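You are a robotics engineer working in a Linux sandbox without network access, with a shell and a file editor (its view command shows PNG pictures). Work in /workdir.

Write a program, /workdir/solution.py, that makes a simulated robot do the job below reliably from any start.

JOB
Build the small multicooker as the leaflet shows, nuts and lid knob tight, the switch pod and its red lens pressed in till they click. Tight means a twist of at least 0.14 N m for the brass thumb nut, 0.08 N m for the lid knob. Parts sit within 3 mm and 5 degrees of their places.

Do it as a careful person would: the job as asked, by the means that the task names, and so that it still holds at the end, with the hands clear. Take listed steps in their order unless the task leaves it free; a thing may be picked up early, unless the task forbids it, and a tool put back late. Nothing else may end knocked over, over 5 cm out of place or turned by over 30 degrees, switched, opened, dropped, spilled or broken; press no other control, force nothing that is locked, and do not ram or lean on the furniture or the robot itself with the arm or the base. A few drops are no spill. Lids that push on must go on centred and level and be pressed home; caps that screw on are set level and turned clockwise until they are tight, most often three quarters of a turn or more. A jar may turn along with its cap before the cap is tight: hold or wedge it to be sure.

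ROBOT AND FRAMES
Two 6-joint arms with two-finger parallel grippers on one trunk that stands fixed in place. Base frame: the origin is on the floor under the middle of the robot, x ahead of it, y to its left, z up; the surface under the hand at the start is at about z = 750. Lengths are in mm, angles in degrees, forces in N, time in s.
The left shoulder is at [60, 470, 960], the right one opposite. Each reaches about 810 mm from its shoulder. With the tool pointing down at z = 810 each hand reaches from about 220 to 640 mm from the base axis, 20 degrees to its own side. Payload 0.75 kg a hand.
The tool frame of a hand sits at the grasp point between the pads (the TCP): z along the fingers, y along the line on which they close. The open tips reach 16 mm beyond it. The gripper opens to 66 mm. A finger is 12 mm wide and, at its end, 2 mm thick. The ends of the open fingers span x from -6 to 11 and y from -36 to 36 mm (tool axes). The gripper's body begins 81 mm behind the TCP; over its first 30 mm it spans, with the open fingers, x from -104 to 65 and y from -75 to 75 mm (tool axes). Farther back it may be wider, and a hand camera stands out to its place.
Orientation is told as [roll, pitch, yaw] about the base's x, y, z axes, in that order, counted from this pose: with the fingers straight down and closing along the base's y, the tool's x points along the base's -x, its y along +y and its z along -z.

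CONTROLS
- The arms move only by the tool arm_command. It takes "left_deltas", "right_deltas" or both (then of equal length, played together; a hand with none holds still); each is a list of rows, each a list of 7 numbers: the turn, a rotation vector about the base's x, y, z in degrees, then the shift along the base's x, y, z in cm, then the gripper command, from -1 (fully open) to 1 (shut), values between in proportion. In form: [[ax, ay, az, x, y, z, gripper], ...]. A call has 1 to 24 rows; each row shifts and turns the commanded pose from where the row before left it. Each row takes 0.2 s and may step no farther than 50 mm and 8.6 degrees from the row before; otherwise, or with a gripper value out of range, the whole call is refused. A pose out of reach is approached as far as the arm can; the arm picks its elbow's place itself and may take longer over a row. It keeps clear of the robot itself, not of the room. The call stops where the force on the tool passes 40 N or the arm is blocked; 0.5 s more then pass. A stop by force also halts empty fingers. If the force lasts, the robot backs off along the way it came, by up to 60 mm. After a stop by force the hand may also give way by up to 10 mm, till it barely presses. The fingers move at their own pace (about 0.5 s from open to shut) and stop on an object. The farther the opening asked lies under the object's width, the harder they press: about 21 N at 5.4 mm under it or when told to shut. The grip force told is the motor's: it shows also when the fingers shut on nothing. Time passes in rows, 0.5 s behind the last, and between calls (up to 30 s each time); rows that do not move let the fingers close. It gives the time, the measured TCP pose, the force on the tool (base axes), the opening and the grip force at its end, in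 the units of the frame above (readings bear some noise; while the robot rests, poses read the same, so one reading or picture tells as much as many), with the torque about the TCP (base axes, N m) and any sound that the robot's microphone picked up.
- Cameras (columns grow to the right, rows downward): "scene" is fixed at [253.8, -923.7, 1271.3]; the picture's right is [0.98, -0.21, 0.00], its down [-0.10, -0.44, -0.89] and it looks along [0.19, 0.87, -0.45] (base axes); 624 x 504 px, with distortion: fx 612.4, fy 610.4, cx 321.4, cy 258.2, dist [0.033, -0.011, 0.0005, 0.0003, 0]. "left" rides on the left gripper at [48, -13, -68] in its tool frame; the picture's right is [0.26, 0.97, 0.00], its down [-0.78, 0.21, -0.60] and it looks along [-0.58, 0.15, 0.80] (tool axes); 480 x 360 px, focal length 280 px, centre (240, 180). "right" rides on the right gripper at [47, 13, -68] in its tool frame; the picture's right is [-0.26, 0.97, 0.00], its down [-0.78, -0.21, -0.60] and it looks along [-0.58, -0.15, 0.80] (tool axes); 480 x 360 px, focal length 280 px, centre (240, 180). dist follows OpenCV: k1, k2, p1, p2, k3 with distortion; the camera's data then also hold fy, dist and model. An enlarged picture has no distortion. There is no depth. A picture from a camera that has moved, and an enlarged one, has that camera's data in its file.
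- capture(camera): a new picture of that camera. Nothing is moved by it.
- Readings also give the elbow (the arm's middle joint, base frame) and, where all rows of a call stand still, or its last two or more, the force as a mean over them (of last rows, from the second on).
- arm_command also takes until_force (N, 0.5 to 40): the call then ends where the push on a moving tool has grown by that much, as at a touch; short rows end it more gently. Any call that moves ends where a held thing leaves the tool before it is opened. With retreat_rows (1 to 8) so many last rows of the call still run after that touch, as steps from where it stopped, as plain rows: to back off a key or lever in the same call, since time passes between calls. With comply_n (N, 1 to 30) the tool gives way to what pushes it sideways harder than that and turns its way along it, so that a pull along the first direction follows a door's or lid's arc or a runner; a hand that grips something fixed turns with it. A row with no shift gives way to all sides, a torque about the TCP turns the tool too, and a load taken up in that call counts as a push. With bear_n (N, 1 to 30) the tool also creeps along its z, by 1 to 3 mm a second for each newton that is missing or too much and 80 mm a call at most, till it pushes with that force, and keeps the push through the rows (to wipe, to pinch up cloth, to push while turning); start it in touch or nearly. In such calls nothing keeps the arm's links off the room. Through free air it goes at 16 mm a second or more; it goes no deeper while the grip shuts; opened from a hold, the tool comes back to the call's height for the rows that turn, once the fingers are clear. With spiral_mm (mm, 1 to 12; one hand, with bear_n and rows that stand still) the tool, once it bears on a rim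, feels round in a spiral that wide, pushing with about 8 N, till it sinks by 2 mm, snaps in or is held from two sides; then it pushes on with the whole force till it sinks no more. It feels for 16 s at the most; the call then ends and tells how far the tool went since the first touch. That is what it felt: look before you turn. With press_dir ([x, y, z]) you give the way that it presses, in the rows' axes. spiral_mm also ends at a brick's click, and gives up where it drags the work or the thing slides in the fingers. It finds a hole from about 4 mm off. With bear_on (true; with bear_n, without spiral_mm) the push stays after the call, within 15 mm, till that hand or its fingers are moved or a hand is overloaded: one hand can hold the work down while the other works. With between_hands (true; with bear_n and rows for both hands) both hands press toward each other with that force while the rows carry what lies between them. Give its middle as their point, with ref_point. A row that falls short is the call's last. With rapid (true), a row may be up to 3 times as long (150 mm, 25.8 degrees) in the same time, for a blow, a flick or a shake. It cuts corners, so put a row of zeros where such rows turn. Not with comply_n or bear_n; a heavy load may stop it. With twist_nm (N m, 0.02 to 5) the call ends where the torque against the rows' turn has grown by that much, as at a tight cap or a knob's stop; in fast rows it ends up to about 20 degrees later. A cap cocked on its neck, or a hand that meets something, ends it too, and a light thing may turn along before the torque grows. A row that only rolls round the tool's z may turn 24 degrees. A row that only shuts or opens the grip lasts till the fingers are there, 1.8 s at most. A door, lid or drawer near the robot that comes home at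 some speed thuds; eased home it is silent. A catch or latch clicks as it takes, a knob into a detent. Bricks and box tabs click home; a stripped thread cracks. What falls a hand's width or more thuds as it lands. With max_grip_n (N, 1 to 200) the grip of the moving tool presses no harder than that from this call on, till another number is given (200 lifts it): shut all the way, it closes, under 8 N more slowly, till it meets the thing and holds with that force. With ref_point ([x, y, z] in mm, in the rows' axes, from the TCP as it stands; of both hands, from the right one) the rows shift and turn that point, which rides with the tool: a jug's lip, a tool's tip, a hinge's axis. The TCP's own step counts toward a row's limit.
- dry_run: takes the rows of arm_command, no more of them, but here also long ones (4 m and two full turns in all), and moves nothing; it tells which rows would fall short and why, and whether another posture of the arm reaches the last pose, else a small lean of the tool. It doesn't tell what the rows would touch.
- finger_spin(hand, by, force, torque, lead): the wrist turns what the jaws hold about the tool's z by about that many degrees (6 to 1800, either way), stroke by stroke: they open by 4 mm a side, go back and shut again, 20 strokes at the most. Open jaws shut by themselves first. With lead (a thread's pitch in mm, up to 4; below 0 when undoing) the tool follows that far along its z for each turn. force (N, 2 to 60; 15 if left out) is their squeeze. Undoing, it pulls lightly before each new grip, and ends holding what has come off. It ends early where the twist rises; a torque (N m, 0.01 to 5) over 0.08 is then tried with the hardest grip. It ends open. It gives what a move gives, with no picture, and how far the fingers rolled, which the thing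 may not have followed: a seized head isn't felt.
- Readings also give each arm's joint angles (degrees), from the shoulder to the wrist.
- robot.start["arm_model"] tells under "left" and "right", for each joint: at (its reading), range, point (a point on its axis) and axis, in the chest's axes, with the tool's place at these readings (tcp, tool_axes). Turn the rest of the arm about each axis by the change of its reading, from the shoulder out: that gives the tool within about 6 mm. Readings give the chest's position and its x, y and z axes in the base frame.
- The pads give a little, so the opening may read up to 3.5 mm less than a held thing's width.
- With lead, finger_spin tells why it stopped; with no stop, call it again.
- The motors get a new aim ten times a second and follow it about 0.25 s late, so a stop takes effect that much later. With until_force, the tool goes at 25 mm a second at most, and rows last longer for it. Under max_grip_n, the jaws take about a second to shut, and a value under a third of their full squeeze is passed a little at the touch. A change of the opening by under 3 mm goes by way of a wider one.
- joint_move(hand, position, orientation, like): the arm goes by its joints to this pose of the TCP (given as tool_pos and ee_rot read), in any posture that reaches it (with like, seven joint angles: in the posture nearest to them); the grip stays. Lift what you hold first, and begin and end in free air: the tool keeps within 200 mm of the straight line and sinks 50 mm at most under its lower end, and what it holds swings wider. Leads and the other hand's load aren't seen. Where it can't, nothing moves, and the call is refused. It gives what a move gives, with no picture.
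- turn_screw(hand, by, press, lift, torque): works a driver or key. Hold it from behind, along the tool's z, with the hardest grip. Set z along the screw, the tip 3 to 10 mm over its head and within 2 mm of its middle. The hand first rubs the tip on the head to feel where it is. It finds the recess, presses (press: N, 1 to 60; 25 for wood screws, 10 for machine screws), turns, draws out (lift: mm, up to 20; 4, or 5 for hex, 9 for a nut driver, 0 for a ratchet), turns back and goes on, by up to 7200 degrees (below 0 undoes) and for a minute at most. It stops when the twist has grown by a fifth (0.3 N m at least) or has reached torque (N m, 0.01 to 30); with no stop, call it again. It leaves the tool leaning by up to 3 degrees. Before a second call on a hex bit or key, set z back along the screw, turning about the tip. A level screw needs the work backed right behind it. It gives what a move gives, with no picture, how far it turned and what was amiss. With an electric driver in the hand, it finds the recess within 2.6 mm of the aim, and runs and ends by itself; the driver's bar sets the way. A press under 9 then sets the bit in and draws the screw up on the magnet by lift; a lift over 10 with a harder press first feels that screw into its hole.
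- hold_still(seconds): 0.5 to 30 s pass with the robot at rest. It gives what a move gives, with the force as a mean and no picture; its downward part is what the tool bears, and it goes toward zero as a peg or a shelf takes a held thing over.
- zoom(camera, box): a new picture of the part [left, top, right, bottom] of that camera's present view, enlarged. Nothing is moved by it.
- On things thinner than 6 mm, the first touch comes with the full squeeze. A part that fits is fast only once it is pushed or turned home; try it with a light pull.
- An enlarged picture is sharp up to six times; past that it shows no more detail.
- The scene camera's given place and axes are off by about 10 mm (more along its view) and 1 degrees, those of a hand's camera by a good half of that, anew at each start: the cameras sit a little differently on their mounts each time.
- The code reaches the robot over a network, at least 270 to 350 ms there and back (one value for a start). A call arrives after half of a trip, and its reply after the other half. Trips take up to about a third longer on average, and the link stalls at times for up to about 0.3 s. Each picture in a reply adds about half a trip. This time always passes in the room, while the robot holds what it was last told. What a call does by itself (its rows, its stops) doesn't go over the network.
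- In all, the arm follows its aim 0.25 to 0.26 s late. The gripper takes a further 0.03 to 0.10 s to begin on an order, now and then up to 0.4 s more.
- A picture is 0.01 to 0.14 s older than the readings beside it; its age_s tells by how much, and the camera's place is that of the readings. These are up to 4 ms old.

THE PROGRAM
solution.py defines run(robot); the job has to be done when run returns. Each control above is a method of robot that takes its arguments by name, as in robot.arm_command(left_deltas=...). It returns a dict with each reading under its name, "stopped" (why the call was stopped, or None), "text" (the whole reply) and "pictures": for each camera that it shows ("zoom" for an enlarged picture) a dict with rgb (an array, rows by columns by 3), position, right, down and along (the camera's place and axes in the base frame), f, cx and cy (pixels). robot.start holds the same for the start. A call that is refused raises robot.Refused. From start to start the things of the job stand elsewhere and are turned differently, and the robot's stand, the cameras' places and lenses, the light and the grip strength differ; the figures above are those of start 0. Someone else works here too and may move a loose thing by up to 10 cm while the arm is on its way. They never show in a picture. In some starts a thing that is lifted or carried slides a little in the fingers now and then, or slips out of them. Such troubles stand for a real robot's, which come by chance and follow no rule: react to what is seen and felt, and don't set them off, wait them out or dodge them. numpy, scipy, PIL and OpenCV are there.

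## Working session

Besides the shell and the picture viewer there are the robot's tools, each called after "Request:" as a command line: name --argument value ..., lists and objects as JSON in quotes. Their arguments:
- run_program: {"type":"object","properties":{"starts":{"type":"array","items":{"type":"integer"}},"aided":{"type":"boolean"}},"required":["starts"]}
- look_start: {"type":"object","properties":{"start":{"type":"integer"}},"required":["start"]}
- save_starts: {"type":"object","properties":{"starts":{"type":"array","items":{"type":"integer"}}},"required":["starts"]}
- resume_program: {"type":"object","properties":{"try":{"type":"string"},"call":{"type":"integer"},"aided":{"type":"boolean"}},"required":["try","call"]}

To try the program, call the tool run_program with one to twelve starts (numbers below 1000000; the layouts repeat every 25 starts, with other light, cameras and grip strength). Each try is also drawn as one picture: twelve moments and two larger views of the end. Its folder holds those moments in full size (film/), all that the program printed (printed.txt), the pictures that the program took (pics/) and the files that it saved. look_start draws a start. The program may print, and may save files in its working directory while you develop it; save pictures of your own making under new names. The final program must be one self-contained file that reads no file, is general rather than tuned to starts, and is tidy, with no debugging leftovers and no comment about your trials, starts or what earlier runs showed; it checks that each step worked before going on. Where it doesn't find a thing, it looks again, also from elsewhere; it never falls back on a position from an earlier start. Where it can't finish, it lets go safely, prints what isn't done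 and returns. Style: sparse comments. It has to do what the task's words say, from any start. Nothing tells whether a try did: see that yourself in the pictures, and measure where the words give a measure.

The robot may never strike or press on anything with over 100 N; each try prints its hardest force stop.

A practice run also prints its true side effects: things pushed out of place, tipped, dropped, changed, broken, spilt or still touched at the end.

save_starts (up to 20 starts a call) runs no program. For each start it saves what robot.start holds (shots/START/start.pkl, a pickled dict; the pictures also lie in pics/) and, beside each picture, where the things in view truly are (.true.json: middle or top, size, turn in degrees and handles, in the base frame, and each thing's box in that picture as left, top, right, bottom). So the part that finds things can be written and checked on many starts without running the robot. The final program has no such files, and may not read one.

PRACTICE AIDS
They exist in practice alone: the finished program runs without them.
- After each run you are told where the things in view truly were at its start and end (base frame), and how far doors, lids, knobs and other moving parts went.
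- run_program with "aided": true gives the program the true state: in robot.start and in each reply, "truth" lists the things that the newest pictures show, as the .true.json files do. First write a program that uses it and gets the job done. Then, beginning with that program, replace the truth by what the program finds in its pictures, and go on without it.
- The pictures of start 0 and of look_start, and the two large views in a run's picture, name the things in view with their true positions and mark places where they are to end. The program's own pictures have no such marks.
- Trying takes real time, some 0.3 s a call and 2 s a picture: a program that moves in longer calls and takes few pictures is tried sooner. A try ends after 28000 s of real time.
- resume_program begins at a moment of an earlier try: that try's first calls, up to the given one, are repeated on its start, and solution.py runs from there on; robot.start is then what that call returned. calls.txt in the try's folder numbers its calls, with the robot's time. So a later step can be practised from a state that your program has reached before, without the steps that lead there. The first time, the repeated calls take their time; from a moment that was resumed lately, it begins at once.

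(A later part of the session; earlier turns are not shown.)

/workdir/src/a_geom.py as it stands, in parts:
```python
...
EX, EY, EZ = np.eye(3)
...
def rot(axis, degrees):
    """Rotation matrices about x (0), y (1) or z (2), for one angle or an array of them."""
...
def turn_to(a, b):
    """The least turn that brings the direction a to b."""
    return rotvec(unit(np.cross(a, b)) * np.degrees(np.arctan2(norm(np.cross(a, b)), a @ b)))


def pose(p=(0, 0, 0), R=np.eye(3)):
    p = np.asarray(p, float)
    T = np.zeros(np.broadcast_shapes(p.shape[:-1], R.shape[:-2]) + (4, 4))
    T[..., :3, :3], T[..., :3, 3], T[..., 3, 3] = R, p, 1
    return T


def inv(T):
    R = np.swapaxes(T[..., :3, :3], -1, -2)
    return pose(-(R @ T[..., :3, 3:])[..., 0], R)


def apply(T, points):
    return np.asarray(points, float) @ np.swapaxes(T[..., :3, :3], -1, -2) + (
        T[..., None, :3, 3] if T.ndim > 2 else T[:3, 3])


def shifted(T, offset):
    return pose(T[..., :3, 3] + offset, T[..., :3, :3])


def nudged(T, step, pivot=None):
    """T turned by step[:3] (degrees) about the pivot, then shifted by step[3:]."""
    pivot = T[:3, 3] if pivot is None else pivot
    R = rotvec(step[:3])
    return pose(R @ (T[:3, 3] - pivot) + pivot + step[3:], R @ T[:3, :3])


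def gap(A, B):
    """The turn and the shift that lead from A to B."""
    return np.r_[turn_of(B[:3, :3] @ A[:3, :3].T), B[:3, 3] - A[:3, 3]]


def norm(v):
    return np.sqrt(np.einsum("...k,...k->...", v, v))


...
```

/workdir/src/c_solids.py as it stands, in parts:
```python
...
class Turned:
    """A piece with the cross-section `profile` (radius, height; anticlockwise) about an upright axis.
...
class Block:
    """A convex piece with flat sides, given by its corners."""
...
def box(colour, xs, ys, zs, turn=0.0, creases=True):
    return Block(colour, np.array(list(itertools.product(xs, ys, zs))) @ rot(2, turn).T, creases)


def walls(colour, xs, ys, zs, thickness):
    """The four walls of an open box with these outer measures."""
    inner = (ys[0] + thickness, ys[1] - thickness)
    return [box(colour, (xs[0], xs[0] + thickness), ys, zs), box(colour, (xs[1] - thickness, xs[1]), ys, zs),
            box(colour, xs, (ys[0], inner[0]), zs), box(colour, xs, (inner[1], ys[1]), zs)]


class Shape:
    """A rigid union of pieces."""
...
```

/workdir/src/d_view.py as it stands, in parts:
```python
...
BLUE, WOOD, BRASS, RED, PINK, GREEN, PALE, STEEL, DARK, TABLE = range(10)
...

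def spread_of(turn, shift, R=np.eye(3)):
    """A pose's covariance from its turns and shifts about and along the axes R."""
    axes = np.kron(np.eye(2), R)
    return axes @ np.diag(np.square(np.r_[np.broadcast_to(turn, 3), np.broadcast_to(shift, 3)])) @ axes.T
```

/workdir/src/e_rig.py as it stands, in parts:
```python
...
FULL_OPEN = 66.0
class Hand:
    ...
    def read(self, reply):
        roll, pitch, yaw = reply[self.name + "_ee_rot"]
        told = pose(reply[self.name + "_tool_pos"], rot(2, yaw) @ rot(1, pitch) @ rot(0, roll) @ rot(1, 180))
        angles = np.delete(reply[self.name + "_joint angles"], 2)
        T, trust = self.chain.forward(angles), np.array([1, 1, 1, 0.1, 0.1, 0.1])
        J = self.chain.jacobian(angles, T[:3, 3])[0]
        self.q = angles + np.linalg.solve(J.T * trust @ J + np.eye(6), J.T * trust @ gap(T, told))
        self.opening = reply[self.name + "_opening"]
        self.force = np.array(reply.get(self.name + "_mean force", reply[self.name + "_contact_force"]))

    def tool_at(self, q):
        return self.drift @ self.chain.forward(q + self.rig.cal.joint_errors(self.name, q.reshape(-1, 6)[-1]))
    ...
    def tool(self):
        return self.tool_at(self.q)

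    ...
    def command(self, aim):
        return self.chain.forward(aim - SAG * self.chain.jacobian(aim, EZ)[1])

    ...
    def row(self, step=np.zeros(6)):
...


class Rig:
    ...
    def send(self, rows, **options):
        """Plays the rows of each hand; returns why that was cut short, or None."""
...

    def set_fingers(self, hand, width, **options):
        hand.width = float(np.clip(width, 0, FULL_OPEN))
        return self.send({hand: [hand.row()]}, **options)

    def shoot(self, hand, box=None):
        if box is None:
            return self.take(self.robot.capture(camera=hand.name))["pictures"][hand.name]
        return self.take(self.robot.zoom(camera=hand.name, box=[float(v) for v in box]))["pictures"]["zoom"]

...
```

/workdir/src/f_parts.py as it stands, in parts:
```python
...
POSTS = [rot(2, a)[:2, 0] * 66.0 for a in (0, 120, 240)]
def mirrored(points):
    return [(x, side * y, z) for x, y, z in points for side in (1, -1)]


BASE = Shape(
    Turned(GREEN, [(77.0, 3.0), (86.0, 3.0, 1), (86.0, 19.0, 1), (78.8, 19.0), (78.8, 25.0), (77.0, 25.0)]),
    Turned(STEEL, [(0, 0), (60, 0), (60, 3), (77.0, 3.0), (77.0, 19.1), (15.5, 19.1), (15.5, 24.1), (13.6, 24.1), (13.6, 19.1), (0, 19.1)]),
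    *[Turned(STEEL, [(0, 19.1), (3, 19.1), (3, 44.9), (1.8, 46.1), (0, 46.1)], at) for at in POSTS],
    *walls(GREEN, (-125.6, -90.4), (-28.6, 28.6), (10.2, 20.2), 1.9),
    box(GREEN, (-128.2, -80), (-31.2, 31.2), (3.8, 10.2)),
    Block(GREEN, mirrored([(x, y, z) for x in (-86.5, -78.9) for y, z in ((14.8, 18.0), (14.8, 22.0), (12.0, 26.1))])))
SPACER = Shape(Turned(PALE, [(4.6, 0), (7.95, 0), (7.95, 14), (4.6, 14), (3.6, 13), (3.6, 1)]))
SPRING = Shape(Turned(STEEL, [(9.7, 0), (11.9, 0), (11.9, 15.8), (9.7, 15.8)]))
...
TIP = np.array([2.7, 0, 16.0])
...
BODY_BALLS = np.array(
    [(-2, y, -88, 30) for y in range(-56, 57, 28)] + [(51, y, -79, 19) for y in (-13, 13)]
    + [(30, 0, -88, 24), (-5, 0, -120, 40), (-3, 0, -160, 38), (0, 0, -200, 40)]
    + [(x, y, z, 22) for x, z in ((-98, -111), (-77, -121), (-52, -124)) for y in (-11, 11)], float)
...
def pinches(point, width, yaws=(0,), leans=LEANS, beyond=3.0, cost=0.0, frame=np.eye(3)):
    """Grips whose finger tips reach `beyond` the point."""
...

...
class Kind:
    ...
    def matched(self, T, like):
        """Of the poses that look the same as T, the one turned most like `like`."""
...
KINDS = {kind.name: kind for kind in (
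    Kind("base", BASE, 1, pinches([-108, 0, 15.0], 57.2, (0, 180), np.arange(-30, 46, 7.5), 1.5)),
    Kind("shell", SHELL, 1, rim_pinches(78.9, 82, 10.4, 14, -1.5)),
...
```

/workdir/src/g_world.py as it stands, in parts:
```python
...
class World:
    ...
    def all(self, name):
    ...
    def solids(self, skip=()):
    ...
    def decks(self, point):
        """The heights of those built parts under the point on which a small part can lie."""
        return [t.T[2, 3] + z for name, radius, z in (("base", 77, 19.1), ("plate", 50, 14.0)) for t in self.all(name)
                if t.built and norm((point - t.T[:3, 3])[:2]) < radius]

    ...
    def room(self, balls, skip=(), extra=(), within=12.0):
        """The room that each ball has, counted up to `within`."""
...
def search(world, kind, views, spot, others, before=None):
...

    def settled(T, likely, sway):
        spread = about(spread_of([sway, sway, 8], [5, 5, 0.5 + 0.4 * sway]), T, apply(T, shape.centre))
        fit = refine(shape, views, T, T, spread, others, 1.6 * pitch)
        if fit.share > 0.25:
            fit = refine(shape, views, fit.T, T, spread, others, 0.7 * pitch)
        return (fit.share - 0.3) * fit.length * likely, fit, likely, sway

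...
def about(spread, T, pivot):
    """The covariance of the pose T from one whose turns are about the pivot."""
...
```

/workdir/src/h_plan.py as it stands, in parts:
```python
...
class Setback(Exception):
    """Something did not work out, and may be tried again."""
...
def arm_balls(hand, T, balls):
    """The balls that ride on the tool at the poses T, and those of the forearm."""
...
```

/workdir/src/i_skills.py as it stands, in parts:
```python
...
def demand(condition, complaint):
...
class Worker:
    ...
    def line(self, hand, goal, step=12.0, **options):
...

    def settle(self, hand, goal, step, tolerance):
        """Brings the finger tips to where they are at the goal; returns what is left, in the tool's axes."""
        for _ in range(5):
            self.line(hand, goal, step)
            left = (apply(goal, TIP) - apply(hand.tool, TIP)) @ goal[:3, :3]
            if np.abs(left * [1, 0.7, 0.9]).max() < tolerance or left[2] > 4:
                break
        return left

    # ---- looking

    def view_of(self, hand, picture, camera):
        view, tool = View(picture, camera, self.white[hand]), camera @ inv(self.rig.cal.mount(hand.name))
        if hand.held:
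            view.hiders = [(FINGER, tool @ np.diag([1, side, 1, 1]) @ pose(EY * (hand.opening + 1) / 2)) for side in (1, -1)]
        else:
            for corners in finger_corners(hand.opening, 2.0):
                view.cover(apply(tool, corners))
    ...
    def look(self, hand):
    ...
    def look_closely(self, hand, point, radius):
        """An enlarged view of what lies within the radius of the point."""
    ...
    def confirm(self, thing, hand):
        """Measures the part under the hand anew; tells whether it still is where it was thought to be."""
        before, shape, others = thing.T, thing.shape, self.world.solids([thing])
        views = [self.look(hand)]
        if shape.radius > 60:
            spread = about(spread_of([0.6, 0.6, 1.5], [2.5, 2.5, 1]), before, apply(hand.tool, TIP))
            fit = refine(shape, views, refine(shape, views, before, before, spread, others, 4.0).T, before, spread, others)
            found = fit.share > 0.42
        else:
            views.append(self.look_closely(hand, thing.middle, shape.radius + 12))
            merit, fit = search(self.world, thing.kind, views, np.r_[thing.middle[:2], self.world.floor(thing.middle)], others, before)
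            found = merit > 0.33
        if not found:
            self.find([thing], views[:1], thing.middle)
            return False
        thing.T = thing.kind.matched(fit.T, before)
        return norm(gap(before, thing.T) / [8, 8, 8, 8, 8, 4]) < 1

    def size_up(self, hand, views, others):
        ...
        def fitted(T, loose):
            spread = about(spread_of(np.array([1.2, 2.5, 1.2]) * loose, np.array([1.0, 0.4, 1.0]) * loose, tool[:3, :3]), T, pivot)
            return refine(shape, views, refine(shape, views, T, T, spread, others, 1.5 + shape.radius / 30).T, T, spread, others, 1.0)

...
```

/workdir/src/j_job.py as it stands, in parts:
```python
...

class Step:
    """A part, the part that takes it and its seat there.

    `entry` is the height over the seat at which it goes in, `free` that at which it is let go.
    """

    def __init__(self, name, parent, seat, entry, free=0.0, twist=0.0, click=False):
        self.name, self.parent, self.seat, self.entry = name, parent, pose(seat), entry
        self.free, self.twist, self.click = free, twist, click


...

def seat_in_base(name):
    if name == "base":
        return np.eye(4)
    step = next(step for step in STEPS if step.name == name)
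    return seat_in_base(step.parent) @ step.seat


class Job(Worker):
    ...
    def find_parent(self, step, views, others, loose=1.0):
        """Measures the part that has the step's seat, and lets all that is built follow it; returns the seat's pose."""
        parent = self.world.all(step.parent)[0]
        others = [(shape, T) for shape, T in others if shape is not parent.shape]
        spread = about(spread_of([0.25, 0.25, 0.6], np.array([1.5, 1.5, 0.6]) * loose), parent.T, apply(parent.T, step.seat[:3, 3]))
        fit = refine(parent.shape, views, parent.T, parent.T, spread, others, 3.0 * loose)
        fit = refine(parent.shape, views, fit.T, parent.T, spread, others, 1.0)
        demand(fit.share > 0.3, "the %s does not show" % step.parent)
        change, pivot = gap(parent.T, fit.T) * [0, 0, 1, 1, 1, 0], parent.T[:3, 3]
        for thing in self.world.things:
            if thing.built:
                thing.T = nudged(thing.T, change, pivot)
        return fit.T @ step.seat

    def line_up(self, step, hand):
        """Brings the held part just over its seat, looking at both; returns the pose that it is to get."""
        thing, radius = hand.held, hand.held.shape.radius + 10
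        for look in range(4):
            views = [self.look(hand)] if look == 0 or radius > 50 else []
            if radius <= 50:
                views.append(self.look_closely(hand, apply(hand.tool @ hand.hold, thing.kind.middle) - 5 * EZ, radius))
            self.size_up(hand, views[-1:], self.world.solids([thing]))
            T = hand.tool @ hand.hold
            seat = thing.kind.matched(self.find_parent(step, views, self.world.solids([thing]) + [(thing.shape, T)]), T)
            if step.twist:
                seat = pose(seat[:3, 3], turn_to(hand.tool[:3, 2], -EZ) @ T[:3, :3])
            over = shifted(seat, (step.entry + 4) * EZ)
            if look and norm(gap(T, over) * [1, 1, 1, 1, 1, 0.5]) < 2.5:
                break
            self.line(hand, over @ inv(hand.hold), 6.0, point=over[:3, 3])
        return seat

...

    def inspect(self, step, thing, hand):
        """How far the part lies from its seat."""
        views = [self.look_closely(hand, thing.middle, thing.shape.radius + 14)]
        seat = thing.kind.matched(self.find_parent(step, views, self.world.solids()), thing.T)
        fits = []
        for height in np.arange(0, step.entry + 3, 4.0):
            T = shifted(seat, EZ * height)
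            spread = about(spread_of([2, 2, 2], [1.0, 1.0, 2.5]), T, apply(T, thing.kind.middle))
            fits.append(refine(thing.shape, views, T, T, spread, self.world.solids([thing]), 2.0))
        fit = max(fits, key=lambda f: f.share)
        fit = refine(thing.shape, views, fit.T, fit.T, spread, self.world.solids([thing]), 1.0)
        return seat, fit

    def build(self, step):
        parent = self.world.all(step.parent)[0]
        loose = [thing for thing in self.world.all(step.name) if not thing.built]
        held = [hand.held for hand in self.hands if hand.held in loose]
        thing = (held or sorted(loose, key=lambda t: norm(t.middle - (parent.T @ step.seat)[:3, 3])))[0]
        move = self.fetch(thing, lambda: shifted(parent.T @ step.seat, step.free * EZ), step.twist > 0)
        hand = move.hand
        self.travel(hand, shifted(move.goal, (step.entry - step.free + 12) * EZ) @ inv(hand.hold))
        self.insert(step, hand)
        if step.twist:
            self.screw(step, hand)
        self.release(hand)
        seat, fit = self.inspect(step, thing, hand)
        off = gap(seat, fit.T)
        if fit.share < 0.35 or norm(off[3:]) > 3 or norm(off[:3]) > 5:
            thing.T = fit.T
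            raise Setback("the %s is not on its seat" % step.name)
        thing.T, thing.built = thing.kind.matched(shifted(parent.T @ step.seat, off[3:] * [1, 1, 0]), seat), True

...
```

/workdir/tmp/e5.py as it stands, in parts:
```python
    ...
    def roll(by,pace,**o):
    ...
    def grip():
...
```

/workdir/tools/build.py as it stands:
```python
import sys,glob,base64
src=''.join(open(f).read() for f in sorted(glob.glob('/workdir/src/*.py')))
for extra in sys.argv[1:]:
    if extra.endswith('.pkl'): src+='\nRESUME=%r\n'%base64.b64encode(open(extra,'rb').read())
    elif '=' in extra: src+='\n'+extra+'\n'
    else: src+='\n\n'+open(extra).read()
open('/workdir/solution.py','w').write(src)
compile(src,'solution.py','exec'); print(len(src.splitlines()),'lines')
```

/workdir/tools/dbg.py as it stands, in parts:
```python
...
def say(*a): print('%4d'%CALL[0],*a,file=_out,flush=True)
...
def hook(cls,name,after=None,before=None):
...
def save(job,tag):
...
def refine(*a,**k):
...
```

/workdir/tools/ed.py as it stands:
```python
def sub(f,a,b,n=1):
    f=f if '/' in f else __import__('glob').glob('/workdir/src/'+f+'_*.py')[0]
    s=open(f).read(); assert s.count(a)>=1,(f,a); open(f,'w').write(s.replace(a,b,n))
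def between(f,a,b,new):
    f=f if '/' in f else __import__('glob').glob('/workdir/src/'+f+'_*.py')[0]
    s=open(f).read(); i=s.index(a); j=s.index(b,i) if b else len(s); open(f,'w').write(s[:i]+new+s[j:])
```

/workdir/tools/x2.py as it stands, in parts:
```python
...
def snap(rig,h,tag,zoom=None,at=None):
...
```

```bash
cd /workdir && cat src/c_solids.py
```

```text
# ---------------------------------------------------------------- solids

def ring_points(radius, z, count):
    a = np.radians((np.arange(count) + 0.5) * 360 / count)
    return np.c_[radius * np.cos(a), radius * np.sin(a), np.full(count, z)]


class Turned:
    """A piece with the cross-section `profile` (radius, height; anticlockwise) about an upright axis.

    A corner given with a third number is rounded by that radius.
    """

    def __init__(self, colour, profile, at=(0, 0), creases=True):
        self.colour, self.at = colour, np.r_[at, 0.0]
        corners, sharp = [], []
        for before, corner, after in zip(profile[-1:] + profile[:-1], profile, profile[1:] + profile[:1]):
            p = np.array(corner[:2], float)
            a, b = unit(np.array(before[:2]) - p), unit(np.array(after[:2]) - p)
            if len(corner) == 3:
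                corners += [p + corner[2] * a, p + 0.29 * corner[2] * (a + b), p + corner[2] * b]
                sharp += [False, creases, False]
            else:
                corners.append(p)
                sharp.append(creases and a @ b > -0.85)
        self.start = np.array(corners)
        self.run = np.roll(self.start, -1, 0) - self.start
        self.normal = unit(self.run[:, ::-1] * [1, -1])
        self.faces = 2 * self.start[:, 0] + self.run[:, 0] > 0
        low, high, radius = self.start[:, 1].min(), self.start[:, 1].max(), self.start[:, 0].max()
        self.centre, self.radius = self.at + EZ * (low + high) / 2, np.hypot(radius, (high - low) / 2)
        self.spacing = np.clip(radius / 6, 0.8, 4)
        edges, skin = [], []
        for k, (r, z) in enumerate(self.start):
            if r > 0:
                count = int(2 * np.pi * r / self.spacing) + 4
                out = ring_points(1, 0, count)
                sides = [out * n[0] + EZ * n[1] for n in self.normal[[k - 1, k]]]
                edges.append(np.c_[self.at + ring_points(r, z, count), np.cross(EZ, out) * 2 * np.pi * r / count,
                                   sides[0], sides[1], np.full(count, sharp[k])])
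            for r, z in self.stations(k, 2 * self.spacing) if self.faces[k] and norm(self.run[k]) > 1.5 else ():
                count = int(np.pi * r / self.spacing) + 3
                skin.append(np.c_[self.at + ring_points(r, z, count),
                                  ring_points(self.normal[k, 0], self.normal[k, 1], count)])
        self.edges, self.skin = np.vstack(edges), np.vstack(skin)
        self.flanks = np.array([np.r_[p, self.run[k] / len(ps), self.normal[k]] for k in np.nonzero(self.faces)[0]
                                for ps in [self.stations(k, self.spacing)] for p in ps if self.normal[k, 0] > 0.1])

    def stations(self, k, spacing):
        count = int(norm(self.run[k]) / spacing) + 1
        return self.start[k] + self.run[k] * ((np.arange(count) + 0.5) / count)[:, None]

    def limbs(self, eye):
        """Where the sight grazes the curved faces: points, their runs and normals."""
        e = eye - self.at
        r, z, dr, dz, nr, nz = np.tile(self.flanks.T, 2)
        cosine = (r + (z - e[2]) * nz / nr) / max(np.hypot(e[0], e[1]), 1e-6)
        a = np.arctan2(e[1], e[0]) + np.repeat([1, -1], len(self.flanks)) * np.arccos(np.clip(cosine, -1, 1))
        c, s = np.cos(a), np.sin(a)
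        return np.array([r * c + self.at[0], r * s + self.at[1], z, dr * c, dr * s, dz, nr * c, nr * s, nz]).T[np.abs(cosine) < 1]

    def blocks(self, points, eye):
        p, d = (points - self.at)[:, None], (eye - points)[:, None]
        (r0, z0), (dr, dz) = self.start[self.faces].T, self.run[self.faces].T
        dz = np.where(np.abs(dz) < 0.01, 0.01, dz)
        u, v = r0 + (p[..., 2] - z0) * dr / dz, d[..., 2] * dr / dz
        a = np.sum(d[..., :2] ** 2, -1) - v * v
        b = np.sum(d[..., :2] * p[..., :2], -1) - u * v
        square = b * b - a * (np.sum(p[..., :2] ** 2, -1) - u * u)
        t = (-b + np.array([1, -1])[:, None, None] * np.sqrt(np.abs(square))) / (a + 1e-12)
        share = (p[..., 2] + t * d[..., 2] - z0) / dz
        return np.any((square > 0) & (t > 0) & (t < 1) & (share >= 0) & (share <= 1), axis=(0, 2))

    def distance(self, points):
        p = points - self.at
        r, z = norm(p[:, :2])[:, None] - self.start[:, 0], p[:, 2:] - self.start[:, 1]
        dr, dz = self.run.T
        t = np.clip((r * dr + z * dz) / (dr * dr + dz * dz + 1e-9), 0, 1)
        nearest = np.sqrt(((r - t * dr) ** 2 + (z - t * dz) ** 2)[:, self.faces].min(1))
        crossings = ((z < 0) != (z < dz)) & (r < dr * z / np.where(dz == 0, 1, dz))
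        return np.where(crossings.sum(1) % 2, -nearest, nearest)


class Block:
    """A convex piece with flat sides, given by its corners."""

    def __init__(self, colour, corners, creases=True):
        self.colour, self.corners = colour, np.asarray(corners, float)
        hull = ConvexHull(self.corners)
        self.planes = np.unique(hull.equations.round(5), axis=0)
        self.low, self.high = self.corners.min(0), self.corners.max(0)
        self.centre, self.radius = (self.low + self.high) / 2, norm(self.high - self.low) / 2
        spacing = np.clip(self.radius / 12, 1, 2.5)
        edges, skin = [], []
        for k, (face, others) in enumerate(zip(hull.simplices, hull.neighbors)):
            normal, ends = hull.equations[k, :3], self.corners[face]
            for i, other in enumerate(others):
                a, b, beside = ends[i - 1], ends[i - 2], hull.equations[other, :3]
                count = int(norm(b - a) / spacing) + 1
                if other > k and normal @ beside < 0.9999:
                    edges += [np.r_[a + (b - a) * (j + 0.5) / count, (b - a) / count, normal, beside,
                                    creases and normal @ beside < 0.85] for j in range(count)]
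            count = int(norm(np.cross(ends[1] - ends[0], ends[2] - ends[0])) / (10 * spacing ** 2) + 0.7)
            for j in range(count):
                u, v = np.sqrt((j + 0.5) / count), (0.5 + 0.618 * j) % 1
                skin.append(np.r_[np.array([1 - u, u * v, u * (1 - v)]) @ ends, normal])
        self.edges, self.skin = np.array(edges), np.reshape(skin, (-1, 6))

    def limbs(self, eye):
        return np.zeros((0, 9))

    def blocks(self, points, eye):
        height = points @ self.planes[:, :3].T + self.planes[:, 3]
        rate = (eye - points) @ self.planes[:, :3].T + 1e-12
        t = -height / rate
        return np.where(rate < 0, t, 0).max(1).clip(0) < np.where(rate > 0, t, 1).min(1).clip(None, 1)

    def distance(self, points):
        outside = norm(np.maximum(np.maximum(self.low - points, points - self.high), 0))
        height = (points @ self.planes[:, :3].T + self.planes[:, 3]).max(1)
        return np.where(outside > 0, np.maximum(outside, height), height)


def box(colour, xs, ys, zs, turn=0.0, creases=True):
    return Block(colour, np.array(list(itertools.product(xs, ys, zs))) @ rot(2, turn).T, creases)


def walls(colour, xs, ys, zs, thickness):
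    """The four walls of an open box with these outer measures."""
    inner = (ys[0] + thickness, ys[1] - thickness)
    return [box(colour, (xs[0], xs[0] + thickness), ys, zs), box(colour, (xs[1] - thickness, xs[1]), ys, zs),
            box(colour, xs, (ys[0], inner[0]), zs), box(colour, xs, (inner[1], ys[1]), zs)]


class Shape:
    """A rigid union of pieces."""

    def __init__(self, *pieces):
        self.pieces = pieces
        edges = np.vstack([p.edges for p in pieces])
        self.points = np.vstack([edges[:, :3]] + [p.skin[:, :3] for p in pieces])
        self.centre = (self.points.min(0) + self.points.max(0)) / 2
        self.radius = norm(self.points - self.centre).max()
        signs = np.array([(1, 1), (1, -1), (-1, 1)])
        free = np.array([self.distance(edges[:, :3] + 0.15 * (a * edges[:, 6:9] + b * edges[:, 9:12])) > 0
                         for a, b in signs])
        sharp = edges[:, 12] > 0
        edges[sharp, 6:12] *= np.repeat(signs[free.argmax(0)], 3, 1)[sharp]
        self.edges = np.c_[edges, free.sum(0) - 2][np.where(sharp, free.sum(0) % 2 == 1, free[0])]
        self.skin = np.vstack([p.skin for p in pieces])
        self.colours = np.concatenate([np.full(len(p.skin), p.colour) for p in pieces])

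    def distance(self, points, within=np.inf):
        """Signed distances of the points; those over `within` may be told as that."""
        found = np.zeros(len(points)) + within
        for piece in self.pieces:
            near = np.nonzero(norm(points - piece.centre) < piece.radius + within)[0]
            if len(near):
                found[near] = np.minimum(found[near], piece.distance(points[near]))
        return found

    def blocks(self, points, eye):
        """Which of the points this shape hides from the eye."""
        hidden, sight = np.zeros(len(points), bool), unit(points - eye)
        for piece in self.pieces:
            along = sight @ (piece.centre - eye)
            near = np.nonzero(~hidden & (np.sum((piece.centre - eye) ** 2) - along ** 2 < piece.radius ** 2))[0]
            if len(near):
                hidden[near] = piece.blocks(points[near], eye)
        return hidden

    def lines(self, eye, up, most, framed):
        """The edges and limbs that show from the eye, of those that are `framed`.

        Each has a point, its run, a point just off the surface and, for a crease, the way in which
        it gets brighter: faces that look upward are the lighter ones.
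        """
        e = self.edges
        facing = [np.sum((eye - e[:, :3]) * e[:, k:k + 3], 1) > 0 for k in (6, 9)]
        apart = e[:, 6:9] - e[:, 9:12]
        lighter = apart * (e[:, 13] * (apart @ up) * facing[0] * facing[1])[:, None]
        found = np.c_[e[:, :6], unit(e[:, 6:9] + e[:, 9:12]), lighter][(facing[0] != facing[1]) | (facing[0] & (e[:, 12] > 0))]
        found = np.vstack([found] + [np.c_[limbs, 0 * limbs[:, :3]] for p in self.pieces for limbs in [p.limbs(eye)]])
        found = found[framed(found[:, :3])]
        stride = len(found) // most + 1
        found = found[::stride] * np.repeat([1, stride, 1, 1], 3)
        found[:, 6:9] = found[:, :3] + 0.25 * found[:, 6:9]
        return found[~self.blocks(found[:, 6:9], eye)]
```

```bash
cd /workdir && cat > tmp/ed1.py <<'EOF'
exec(open('tools/ed.py').read())
between('f','BASE = Shape(','SPACER =','''BASE = Shape(
    Turned(GREEN, [(77.0, 3.9), (86.0, 3.9, 1), (86.0, 19.9, 1), (78.8, 19.9), (78.8, 25.9), (77.0, 25.9)]),
    Turned(STEEL, [(0, 0), (60, 0), (60, 3.9), (77.0, 3.9), (77.0, 20.0), (15.5, 20.0), (15.5, 25.0), (13.6, 25.0), (13.6, 20.0), (0, 20.0)]),
    *[Turned(STEEL, [(0, 20.0), (3, 20.0), (3, 45.8), (1.8, 47.0), (0, 47.0)], at) for at in POSTS],
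    *walls(GREEN, (-125.6, -90.4), (-28.6, 28.6), (11.1, 21.1), 1.9),
    box(GREEN, (-128.2, -80), (-31.2, 31.2), (4.7, 11.1)),
    Block(GREEN, mirrored([(x, y, z) for x in (-86.5, -78.9) for y, z in ((14.8, 18.9), (14.8, 22.9), (12.0, 27.0))])))
''')
sub('f','pinches([-108, 0, 15.0]','pinches([-108, 0, 15.6]')
sub('g','("base", 77, 19.1)','("base", 77, 20.0)')
sub('d','def spread_of(','''def snap(shape, views, T, spread, others, reach):
    """Refines the pose T first within `reach`, then finely."""
    return refine(shape, views, refine(shape, views, T, T, spread, others, reach).T, T, spread, others, 1.0)


def spread_of(''')
sub('e','''        self.force = np.array(reply.get(self.name + "_mean force", reply[self.name + "_contact_force"]))
''','''        self.force = np.array(reply.get(self.name + "_mean force", reply[self.name + "_contact_force"]))
        self.spin, self.twist = self.chain.side * self.q[5], -reply[self.name + "_wrist_torque"] @ T[:3, 2]
'''.replace('-reply[self.name + "_wrist_torque"] @ T[:3, 2]','-T[:3, 2] @ reply[self.name + "_wrist_torque"]'))
between('e','    def set_fingers','    def shoot','''    def roll(self, hand, to, pace, **options):
        """Turns the last joint alone, clockwise toward greater angles."""
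        by = to - hand.chain.side * hand.aim[5]
        count = int(abs(by) / pace) + 1
        stopped = self.send({hand: [hand.row(np.r_[hand.command(hand.aim)[:3, 2] * by / count, 0, 0, 0])] * count}, **options)
        if not stopped:
            hand.aim = np.r_[hand.aim[:5], hand.chain.side * to]
        return stopped

    def set_fingers(self, hand, width, slack=False):
        """Sets the opening; with `slack`, first takes all strain out of the arm."""
        rows = []
        if slack:
            rows, hand.aim = [hand.row(gap(hand.command(hand.aim), hand.command(hand.q)))], hand.q
        hand.width = float(np.clip(width, 0, FULL_OPEN))
        return self.send({hand: rows + [hand.row()]})

''')
between('i','    def settle','    # ---- looking','''    def settle(self, hand, goal, step, tolerance):
        """Brings the finger tips to where they are at the goal; returns what is left, in the tool's axes."""
        for tries in range(6):
            left = (apply(goal, TIP) - apply(hand.tool, TIP)) @ goal[:3, :3]
            near = np.abs(left * [1, 0.7, 0.9]).max() < tolerance and (tries or norm(gap(hand.tool, goal)[:3]) < 2)
            if near or tries == 5 or (tries > 1 and left[2] > 4):
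                return left
            self.line(hand, goal, step)

''')
sub('i','fit = refine(shape, views, refine(shape, views, before, before, spread, others, 4.0).T, before, spread, others)','fit = snap(shape, views, before, spread, others, 4.0)')
sub('i','return refine(shape, views, refine(shape, views, T, T, spread, others, 1.5 + shape.radius / 30).T, T, spread, others, 1.0)','return snap(shape, views, T, spread, others, 1.5 + shape.radius / 30)')
between('j','class Step:','def seat_in_base','''class Thread:
    """The twist that a screwed part needs, its turns, the finger tips' height over its seat and how far they press down."""

    def __init__(self, twist, turns, tips, press):
        self.twist, self.turns, self.tips, self.press = twist, turns, tips, press


class Step:
    """A part, the part that takes it and its seat there.

    `entry` is the height over the seat at which it goes in, `free` that at which it is let go.
    """

    def __init__(self, name, parent, seat, entry, free=0.0, thread=None, click=False):
        self.name, self.parent, self.seat, self.entry = name, parent, pose(seat), entry
        self.free, self.thread, self.click = free, thread, click


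STEPS = [Step("spring", "base", (0, 0, 20.0), 5),
         *[Step("spacer", "base", (*post, 20.0), 27) for post in POSTS],
         Step("plate", "base", (0, 0, 34.0), 13),
         *[Step("nut", "base", (*post, 39.0), 8, 6.3, Thread(0.14, 6.3, 11.5, 0)) for post in POSTS],
         Step("thermostat", "plate", (0, 0, -10.1), 12, 9),
         Step("shell", "base", (0, 0, 19.9), 7),
         Step("pod", "base", (-108, 0, 11.1), 10, 3, click=True),
         Step("lens", "pod", (0, 0, 35.0), 10.5, 3, click=True),
         Step("pot", "shell", (0, 0, 28.3), 60),
         Step("lid", "pot", (0, 0, 70.0), 6),
         Step("knob", "lid", (0, 0, 31.7), 9.3, 7, Thread(0.08, 6.3, 15.0, 8)),
         Step("cup", "shell", (0, 101.1, 31.5), 15),
         Step("holder", "shell", (0, -98.9, 31.5), 15),
         Step("paddle", "holder", (0, 0, 2.0), 44)]


''')
sub('j','''        fit = refine(parent.shape, views, parent.T, parent.T, spread, others, 3.0 * loose)
        fit = refine(parent.shape, views, fit.T, parent.T, spread, others, 1.0)
''','''        fit = snap(parent.shape, views, parent.T, spread, others, 3.0 * loose)
''')
sub('j','''        change, pivot = gap(parent.T, fit.T) * [0, 0, 1, 1, 1, 0], parent.T[:3, 3]
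        for thing in self.world.things:
            if thing.built:
                thing.T = nudged(thing.T, change, pivot)
        return fit.T @ step.seat
''','''        self.shift_cooker(gap(parent.T, fit.T), parent.T[:3, 3])
        return fit.T @ step.seat

    def shift_cooker(self, change, pivot):
        for thing in self.world.things:
            if thing.built:
                thing.T = nudged(thing.T, change * [0, 0, 1, 1, 1, 0], pivot)
''')
sub('j','if step.twist:\n                seat','if step.thread:\n                seat')
sub('j','    def inspect(','''    def roll_range(self, hand):
        """The angles between which the wrist is free to roll."""
        angles = np.arange(-160, 161, 10.0)
        balls = arm_balls(hand, hand.tool @ pose(R=rot(2, angles - hand.spin)), BODY_BALLS)[:, :len(BODY_BALLS)]
        barred = angles[self.world.room(balls).min(1) < 3]
        return barred[barred < hand.spin].max(initial=-170) + 10, barred[barred > hand.spin].min(initial=170) - 10

    def regrip(self, step, hand, thing, spin, height, offset):
        """Lets go of a part that stands `height` over its seat on its thread, rolls to `spin` and grips it anew.

        The part comes to lie `offset` from the wrist's axis, toward the middle of the pads.
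        """
        self.rig.set_fingers(hand, hand.grip.opening, slack=True)
        hand.held = None
        self.rig.roll(hand, spin, 23)
        seat = self.world.all(step.parent)[0].T @ step.seat
        T = shifted(seat, height * EZ)
        views = [self.look_closely(hand, apply(T, thing.kind.middle), thing.shape.radius + 11)]
        fit = snap(thing.shape, views, T, about(spread_of(0.5, [2.5, 2.5, 0.7]), T, T[:3, 3]), (), 4.0)
        demand(fit.share > 0.35, "the %s does not show on its thread" % step.name)
        self.shift_cooker(gap(T, fit.T) * [0, 0, 0, 1, 1, 0], T[:3, 3])
        R = turn_to(hand.tool[:3, 2], -EZ) @ hand.tool[:3, :3]
        self.settle(hand, pose(np.r_[fit.T[:2, 3], seat[2, 3] + step.thread.tips] - R @ [offset, 0, TIP[2]], R), 6.0, 1.2)
        self.rig.set_fingers(hand, 0, slack=True)
        demand(hand.opening > hand.grip.width - 4, "the fingers missed the %s" % step.name)
        hand.held, hand.hold = thing, inv(hand.tool) @ pose(np.r_[fit.T[:2, 3], T[2, 3]])
        if step.thread.press:
            self.line(hand, shifted(hand.tool, -step.thread.press * EZ), 4.0, touching=True)

    def screw(self, step, hand):
        """Turns the held part down stroke by stroke till the twist rises, then tightens it."""
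        thing, thread, rig = hand.held, step.thread, self.rig
        (low, high), left, idle, firm = self.roll_range(hand), 360.0 * thread.turns, [0.05], 0
        while left > -1100:
            before = hand.spin
            stopped = rig.roll(hand, high, 23 if left - (high - before) > 250 else 12, twist_nm=0.04)
            left -= hand.spin - before
            idle += [] if stopped else [hand.twist]
            for _ in range(4 if stopped else 0):
                self.regrip(step, hand, thing, min(hand.spin, high - 36), max(left, 0) / 360, TIP[0])
                twists = []
                while len(twists) < 6 and max(twists, default=0) < 1.5 * thread.twist:
                    rig.roll(hand, hand.spin + 6, 2)
                    twists.append(hand.twist - np.median(idle))
                firm += max(twists) > 1.1 * thread.twist
                if firm > 1:
                    return
                if max(twists) < 0.6 * thread.twist:
                    break
            self.regrip(step, hand, thing, low, max(left, 0) / 360, 1.5)
        raise Setback("the %s does not get tight" % step.name)

    def inspect(''')
sub('j','step.twist > 0)','step.thread is not None)')
sub('j','if step.twist:\n            self.screw','if step.thread:\n            self.screw')
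sub('j','''        views = [self.look_closely(hand, thing.middle, thing.shape.radius + 14)]
        seat = thing.kind.matched(self.find_parent(step, views, self.world.solids()), thing.T)''','''        views = [self.look(hand)] if step.thread else []
        views.append(self.look_closely(hand, thing.middle, thing.shape.radius + 14))
        seat = thing.kind.matched(self.find_parent(step, views, self.world.solids(), len(views) ** 1.5), thing.T)''')
EOF
python tmp/ed1.py && cat >> tools/dbg.py <<'EOF'
hook(Rig,'roll',lambda s,r,c,h,to,pace,**k:(pace<23 or k) and say('  roll %.0f->%.0f tw %.2f'%(c,h.spin,h.twist),'open',h.opening,'F',h.force),lambda s,h,*a,**k:h.spin)
hook(Job,'regrip',lambda s,r,c,st,h,t,spin,z,off:say('regrip %.2f'%LAST[0].share,'h %.1f'%z,'z %.1f'%(LAST[0].T[2,3]-c[2,3]),'moved',gap(c,s.world.all(st.parent)[0].T@st.seat)[3:5],'in hand',h.hold[:3,3],h.opening,'t %.0f'%NOW[0]),lambda s,st,*a:s.world.all(st.parent)[0].T@st.seat)
hook(Job,'screw',None,lambda s,st,h:save(s,'screw'))
EOF
python tools/build.py tools/dbg.py STOP=10 runs/016_start0/state_151.pkl; grep -n "snap" src/d_view.py
```

```text
2233 lines
166:def snap(shape, views, T, spread, others, reach):
```

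Request:
resume_program --try "016_start0" --call 151

```text
start 0: the program ran to its end; ended at 698 s after 178 calls; force stops 0; side effects: none; picture: runs/025_start0/film.png
truly, at the start (base frame, mm): ceramic spacer middle [336.0, 174.0, 769.0], turned -58.0 degrees; ceramic spacer middle [300.0, 142.0, 769.0], turned -96.0 degrees; ceramic spacer middle [590.0, 161.0, 769.0], turned 115.0 degrees; coil spring middle [495.0, 175.0, 770.0], turned 6.0 degrees; heating plate middle [348.0, 380.0, 769.0], turned -90.0 degrees; round thermostat middle [387.0, 153.0, 774.0], turned 61.0 degrees; cooker shell middle [535.0, 332.0, 806.0], turned -90.0 degrees; small black pot middle [557.0, -160.0, 800.0], turned -166.0 degrees; steel lid middle [337.0, -390.0, 782.0], turned -115.0 degrees; drip cup middle [594.0, -439.0, 768.0], turned -92.0 degrees; paddle holder middle [613.0, -385.0, 785.0], turned -19.0 degrees; rice paddle middle [593.0, 29.0, 829.0], turned -90.0 degrees; brass thumb nut middle [430.0, -95.0, 771.0], turned 12.0 degrees; brass thumb nut middle [288.0, 22.0, 771.0], turned -64.0 degrees; brass thumb nut middle [406.0, -258.0, 771.0], turned 176.0 degrees; switch pod middle [596.0, -304.0, 785.0], turned -12.0 degrees
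truly, at the end (base frame, mm): ceramic spacer middle [297.0, 171.0, 795.0], turned 39.0 degrees; ceramic spacer middle [399.0, 121.0, 795.0], turned -59.0 degrees; coil spring middle [361.0, 175.0, 799.0], turned 159.0 degrees; heating plate middle [368.0, 163.0, 811.0], turned -146.0 degrees; round thermostat middle [441.0, 450.0, 774.0], turned 137.0 degrees; cooker shell middle [535.0, 332.0, 806.0], turned -90.0 degrees; small black pot middle [557.0, -160.0, 800.0], turned -166.0 degrees; steel lid middle [337.0, -390.0, 782.0], turned -115.0 degrees; drip cup middle [594.0, -439.0, 768.0], turned -92.0 degrees; paddle holder middle [613.0, -385.0, 785.0], turned -19.0 degrees; rice paddle middle [593.0, 29.0, 829.0], turned -90.0 degrees; brass thumb nut middle [430.0, -95.0, 771.0], turned 12.0 degrees; brass thumb nut middle [389.0, 233.0, 825.0], turned -29.0 degrees; brass thumb nut middle [406.0, -258.0, 771.0], turned 176.0 degrees; switch pod middle [596.0, -304.0, 785.0], turned -12.0 degrees; pilot lens middle [246.0, 46.0, 760.0], turned 139.0 degrees
Setback: the nut is not on its seat
Setback: the base does not show
Setback: stopped in row 10 (left hand): the held thing left the tool; the commanded pose is now the measured one
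Not done: the nut cannot be found
done 5 calls 329 t=696 cpu=51 wall=747
```

```bash
cd /workdir && cat runs/025_start0/trace.txt | cut -c1-170
```

```text
 151 ===== nut t=0 cpu=2 wall=0
 151 PICK nut left [408. 279. 771.] tilt 0 -> seat tilt 0
 153 travel left [408. 279. 848.] err [ 0.2  0.2  0.1 -0.1 -0.4  0.7]
 155   search 0.58 share 0.76
 155 confirm nut True [-0.4  0.5 -0.  -0.2  0.7 -0. ] tilt 1 drift [-0.   0.   0.1 -0.2  0.  -0.1]
 156   settle [-0.3  0.4  0.3] 1
 158   settle [-0.4 -0.3  1. ] 2
 159 picked True open 18.7 of 19.6
 160 travel left [476. 100. 849.] err [-0.2 -0.3 -0.5  0.1 -0.8  1.5]
 162   size_up 0.73 len 855 [-0.3 -0.1  0.  -0.7  0.   1. ] open 18.7
 162   parent 0.74 len 3283 [ 0.1  0.1 -0.5 -0.3 -0.8 -0.6]
 164   size_up 0.69 len 856 [-0.2 -0.1  0.  -0.7  0.   1.1] open 18.7
 164   parent 0.79 len 943 [-0.   0.   0.  -0.3 -0.1 -0.4]
 164 lined up [ 0.4  0.5 -0.  -1.3  1.3  9.8]
 165   touch [-0.  -0.1  0.   0.7 -0.2  0.7] F [ 4.2 -2.7  5.7]
 165 ===== screw t=327 cpu=3 wall=47
 166   roll -36->159 tw 0.06 open 18.6 F [0.4 0.1 0.8]
 171   settle [-2.2  0.6  5.6] 2
 172 regrip 0.61 h 5.8 z 5.3 moved [ 0.2 -0.2] in hand [ 0.2  0.1 27.6] 18.9 t 341
 173   roll -159->160 tw 0.07 open 18.9 F [-5.3  5.8 -0.6]
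 180   settle [-0.6  0.8  0.1] 4
 181 regrip 0.60 h 4.9 z 4.6 moved [1.2 0.8] in hand [ 2.4 -0.1 22.9] 19.1 t 359
 182   roll -159->159 tw 0.09 open 19.1 F [-1.  -0.2 -0.6]
 186   settle [0.3 0.5 0.7] 1
 187 regrip 0.62 h 4.0 z 3.8 moved [-0.4  1.1] in hand [ 1.4  0.7 24.4] 19.1 t 372
 188   roll -160->160 tw 0.07 open 18.6 F [-5.4  3.7 -0.3]
 192   settle [-0.1  0.2  0.7] 1
 193 regrip 0.62 h 3.1 z 2.8 moved [1.6 0.6] in hand [ 2.  -0.5 25.2] 18.9 t 385
 194   roll -160->159 tw 0.05 open 18.5 F [-6.7  6.1  0.4]
 197   settle [-0.1 -1.   0.6] 0
 198 regrip 0.67 h 2.2 z 1.8 moved [ 0.2 -0.5] in hand [ 1.  -0.4 26. ] 18.2 t 397
 199   roll -159->159 tw 0.08 open 18.2 F [-1.1  1.7  0.3]
 204   settle [-0.6 -0.5  0.1] 2
 205 regrip 0.66 h 1.3 z 0.9 moved [-0.  1.] in hand [ 1.6 -0.8 26.1] 18.5 t 411
 207   roll -159->160 tw 0.06 open 18.8 F [-0.5  0.1 -0.5]
 210   settle [ 1.1 -1.2 -0.3] 0
 211 regrip 0.58 h 0.4 z 0.1 moved [-0.1 -0.5] in hand [ 2.3 -0.4 27.3] 18.9 t 426
 212 STOPPED arm_command stopped in row 7 (left hand): the torque grew by the amount asked; the commanded pose is now the measured one
 212   roll -159->-101 tw -0.06 open 18.9 F [-0.4  0.8 -0.5]
 215   settle [0.5 0.  0.3] 0
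 216 regrip 0.70 h 0.3 z -0.1 moved [-0.9 -0.2] in hand [ 3.1  0.2 27.5] 18.5 t 433
 217   roll -102->-97 tw 0.22 open 18.8 F [ 1.4 -2.1  0.7]
 218   roll -97->-92 tw 0.19 open 18.9 F [ 0.2 -0.4 -0.8]
 219   roll -92->-88 tw 0.21 open 19.2 F [ 0.  -0.9  0.8]
 220   roll -88->-83 tw 0.08 open 19.2 F [ 2.9 -2.6  3.1]
 221   roll -83->-78 tw 0.13 open 18.9 F [-1.6  0.5  0.1]
 222   roll -78->-74 tw 0.08 open 18.6 F [-2.9  1.4  0.1]
 225   settle [-0.1  0.1 -0.2] 0
 226 regrip 0.62 h 0.3 z -0.1 moved [-0.   0.9] in hand [ 2.8 -0.2 27. ] 18.5 t 447
 227   roll -75->-70 tw 0.10 open 18.1 F [ 1.5 -0.9  2.3]
 228   roll -70->-65 tw 0.22 open 18.1 F [ 3.7 -2.7  1.7]
 229   roll -65->-61 tw 0.23 open 18.5 F [ 5.  -2.2  2.1]
 230   roll -61->-56 tw 0.19 open 18.8 F [-1.7  1.7 -0.1]
 231   roll -56->-52 tw 0.14 open 19.2 F [-2.   1.2 -0.6]
 232   roll -52->-48 tw 0.14 open 19.2 F [ 0.8 -1.5  1.4]
 234   touch [ 0.3  0.2  0.7 -0.3  0.7 -3.3] F [-0.2  0.3 -2.6]
 237   parent 0.45 len 3187 [ 0.2 -0.5 -0.6 -0.7 -2.4  1.3]
 237 inspect 0.52 [-1.3  3.2  0.2 -0.2  2.9 -3.4]
 237 ## Setback: the nut is not on its seat
 238   touch [-0.2  0.1  0.1  0.4 -0.8  1.5] F [-4.   3.7 -0.2]
 238 ===== nut t=465 cpu=5 wall=416
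 238 PICK nut left [477. 102. 809.] tilt 3 -> seat tilt 0
 239 travel left [480. 104. 886.] err [-0.1 -0.1  0.1 -0.2 -2.4  1.4]
 241   search 0.54 share 0.62
 241 confirm nut True [ 0.5 -1.2 -0.   1.6 -0.2  0.4] tilt 2 drift [ 0.   0.  -0.  -0.4  0.1 -0. ]
 242   settle [-0.8  0.5  0.3] 1
 243   settle [-0.4  1.4 -0.6] 1
 244 picked True open 18.5 of 19.6
 245 travel left [477. 100. 848.] err [ 0.7  0.2 -0.1 -0.2  2.2 -3.5]
 247   size_up 0.66 len 846 [-0.2 -3.7  0.  -0.8 -0.1 -0. ] open 18.4
 247 ## Setback: the base does not show
 248   touch [  1.    1.4  -0.4  -5.2   0.5 -13.9] F [ 0.4  0.8 -8.1]
 248 ===== nut t=481 cpu=8 wall=456
 249 STOPPED arm_command stopped in row 10 (left hand): the held thing left the tool; the commanded pose is now the measured one
 249 ## Setback: stopped in row 10 (left hand): the held thing left the tool; the commanded pose is now the measured one
 251   touch [-0.  -0.   0.   1.9 -1.7 -2. ] F [ 0.5  0.  -1.7]
 252 travel left [314. 244. 964.] err [ 0.1  0.1 -0.2 -0.3 -1.3 -1. ]
 253   detect nut 0.25 [410. 213. 772.]
 254 travel left [335. 115. 972.] err [ 0.3  0.  -0.3 -1.4 -2.5 -0.9]
 255   detect nut 0.20 [276. -51. 772.]
 256 travel left [385. 140. 972.] err [-0.  -0.3  0.1  2.7  0.5  1.5]
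 257   detect nut 0.20 [263. -22. 772.]
 258 travel left [285. 140. 972.] err [-0.  -0.   0.2 -0.  -0.7 -2.4]
 259   detect nut 0.20 [263. -22. 772.]
 260 travel left [462. 352. 972.] err [-0.   0.2  0.8  0.6  2.1 -0.6]
 261   detect nut 0.16 [613. 443. 772.]
 262 travel left [335. 165. 972.] err [-0.1  0.1 -0.1 -0.4 -1.8 -1.8]
 263   detect nut 0.22 [263. -21. 772.]
 264 travel left [483. 271. 972.] err [0.2 0.1 0.1 0.8 1.7 0. ]
 265   detect nut 0.16 [613. 443. 772.]
 266 travel left [408. 346. 972.] err [-0.1 -0.4  0.1 -0.3  0.3  0.6]
 267   detect nut 0.20 [255. 408. 769.]
 268 travel left [310. 215. 972.] err [ 0.2  0.2  0.  -0.7 -0.7 -2.5]
 269   detect nut 0.22 [263.  50. 772.]
 271 travel right [ 283. -448.  953.] err [-0.2  0.8  0.2 -1.   0.5 -3.6]
 272   detect nut 0.30 [ 261. -250.  769.]
 273 travel right [ 513. -236.  955.] err [-0.   0.   0.5 -0.6  1.3 -0.1]
 274   detect nut 0.25 [ 538. -406.  774.]
 275 travel right [ 294. -234.  965.] err [ 0.2 -0.2  0.1 -1.  -1.1  1.3]
 276   detect nut 0.22 [263. -21. 772.]
 278 travel left [543. 282. 972.] err [-0.3  0.1 -0.6 -0.4 -5.2 -0.6]
 279   detect nut 0.16 [613. 443. 772.]
 281 travel right [ 558. -473.  953.] err [-0.  -0.3  0.3 -0.5  1.6  2.1]
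 282   detect nut 0.26 [ 472. -405.  773.]
 284 travel left [237. 502. 960.] err [ 0.   0.6  0.2  0.7 -0.6 -1.6]
 285   detect nut 0.16 [255. 420. 763.]
 287 travel right [ 541. -129.  928.] err [-0.6  1.2  0.1 -2.9 -1.8 -6.5]
 288   detect nut 0.19 [590.  51. 772.]
 289 travel right [ 347. -366.  967.] err [-0.1 -0.3  0.2  1.7  1.1 -1.1]
 290   detect nut 0.17 [ 471. -405.  773.]
 292 travel left [382.  95. 972.] err [-0.1  0.2 -0.7 -2.2 -1.   1.1]
 293   detect nut 0.22 [263. -21. 772.]
 294 travel left [560. 390. 972.] err [0.2 0.  1.  1.5 6.  0.7]
 295   detect nut 0.17 [541. 470. 772.]
 297 travel right [ 336. -367.  965.] err [-0.1  0.2 -0.1  0.1 -1.1 -2.4]
 298   detect nut 0.19 [ 555. -406.  772.]
 299 travel right [ 538. -186.  955.] err [ 0.2  0.1  0.1  0.9 -0.7  2.1]
 300   detect nut 0.11 [ 635. -294.  770.]
 301 travel right [ 397. -366.  967.] err [ 0.  -0.4 -0.2  1.3 -1.5  1.1]
 302   detect nut 0.15 [ 440. -403.  771.]
 304 travel left [332.  95. 972.] err [ 0.   0.  -0.2 -1.6 -1.7 -1.6]
 305   detect nut 0.22 [263. -21. 772.]
 307 travel right [ 563. -336.  943.] err [-0.1 -0.2  0.3  0.8  1.1  1.7]
 308   detect nut 0.15 [ 577. -402.  772.]
 310 travel left [403.  84. 962.] err [ 0.1  0.3 -0.7 -0.6 -2.4 -3.9]
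 311   detect nut 0.17 [263.  44. 772.]
 313 travel right [ 253. -261.  871.] err [-0.4  0.3 -0.1 -0.9 -0.9 -2. ]
 315   detect nut 0.11 [ 254. -256.  763.]
 316 travel right [ 451. -413.  872.] err [ 0.  -0.1 -0.3  1.5  0.3  1.9]
 318   detect nut 0.23 [ 488. -393.  772.]
 319 travel right [ 517. -413.  873.] err [-0.   0.3  0.1 -1.3 -1.5 -0.9]
 321   detect nut 0.24 [ 539. -411.  772.]
 323 travel left [393. 225. 880.] err [ 0.1  0.1 -0.1 -1.5 -1.3  0.5]
 325   detect nut 0.25 [406. 216. 772.]
 327 travel right [ 467. -400.  873.] err [-0.1 -0.   0.1 -0.3  1.9 -1. ]
 329 ## Not done: the nut cannot be found
 329 ===== end t=696 cpu=51 wall=747
```

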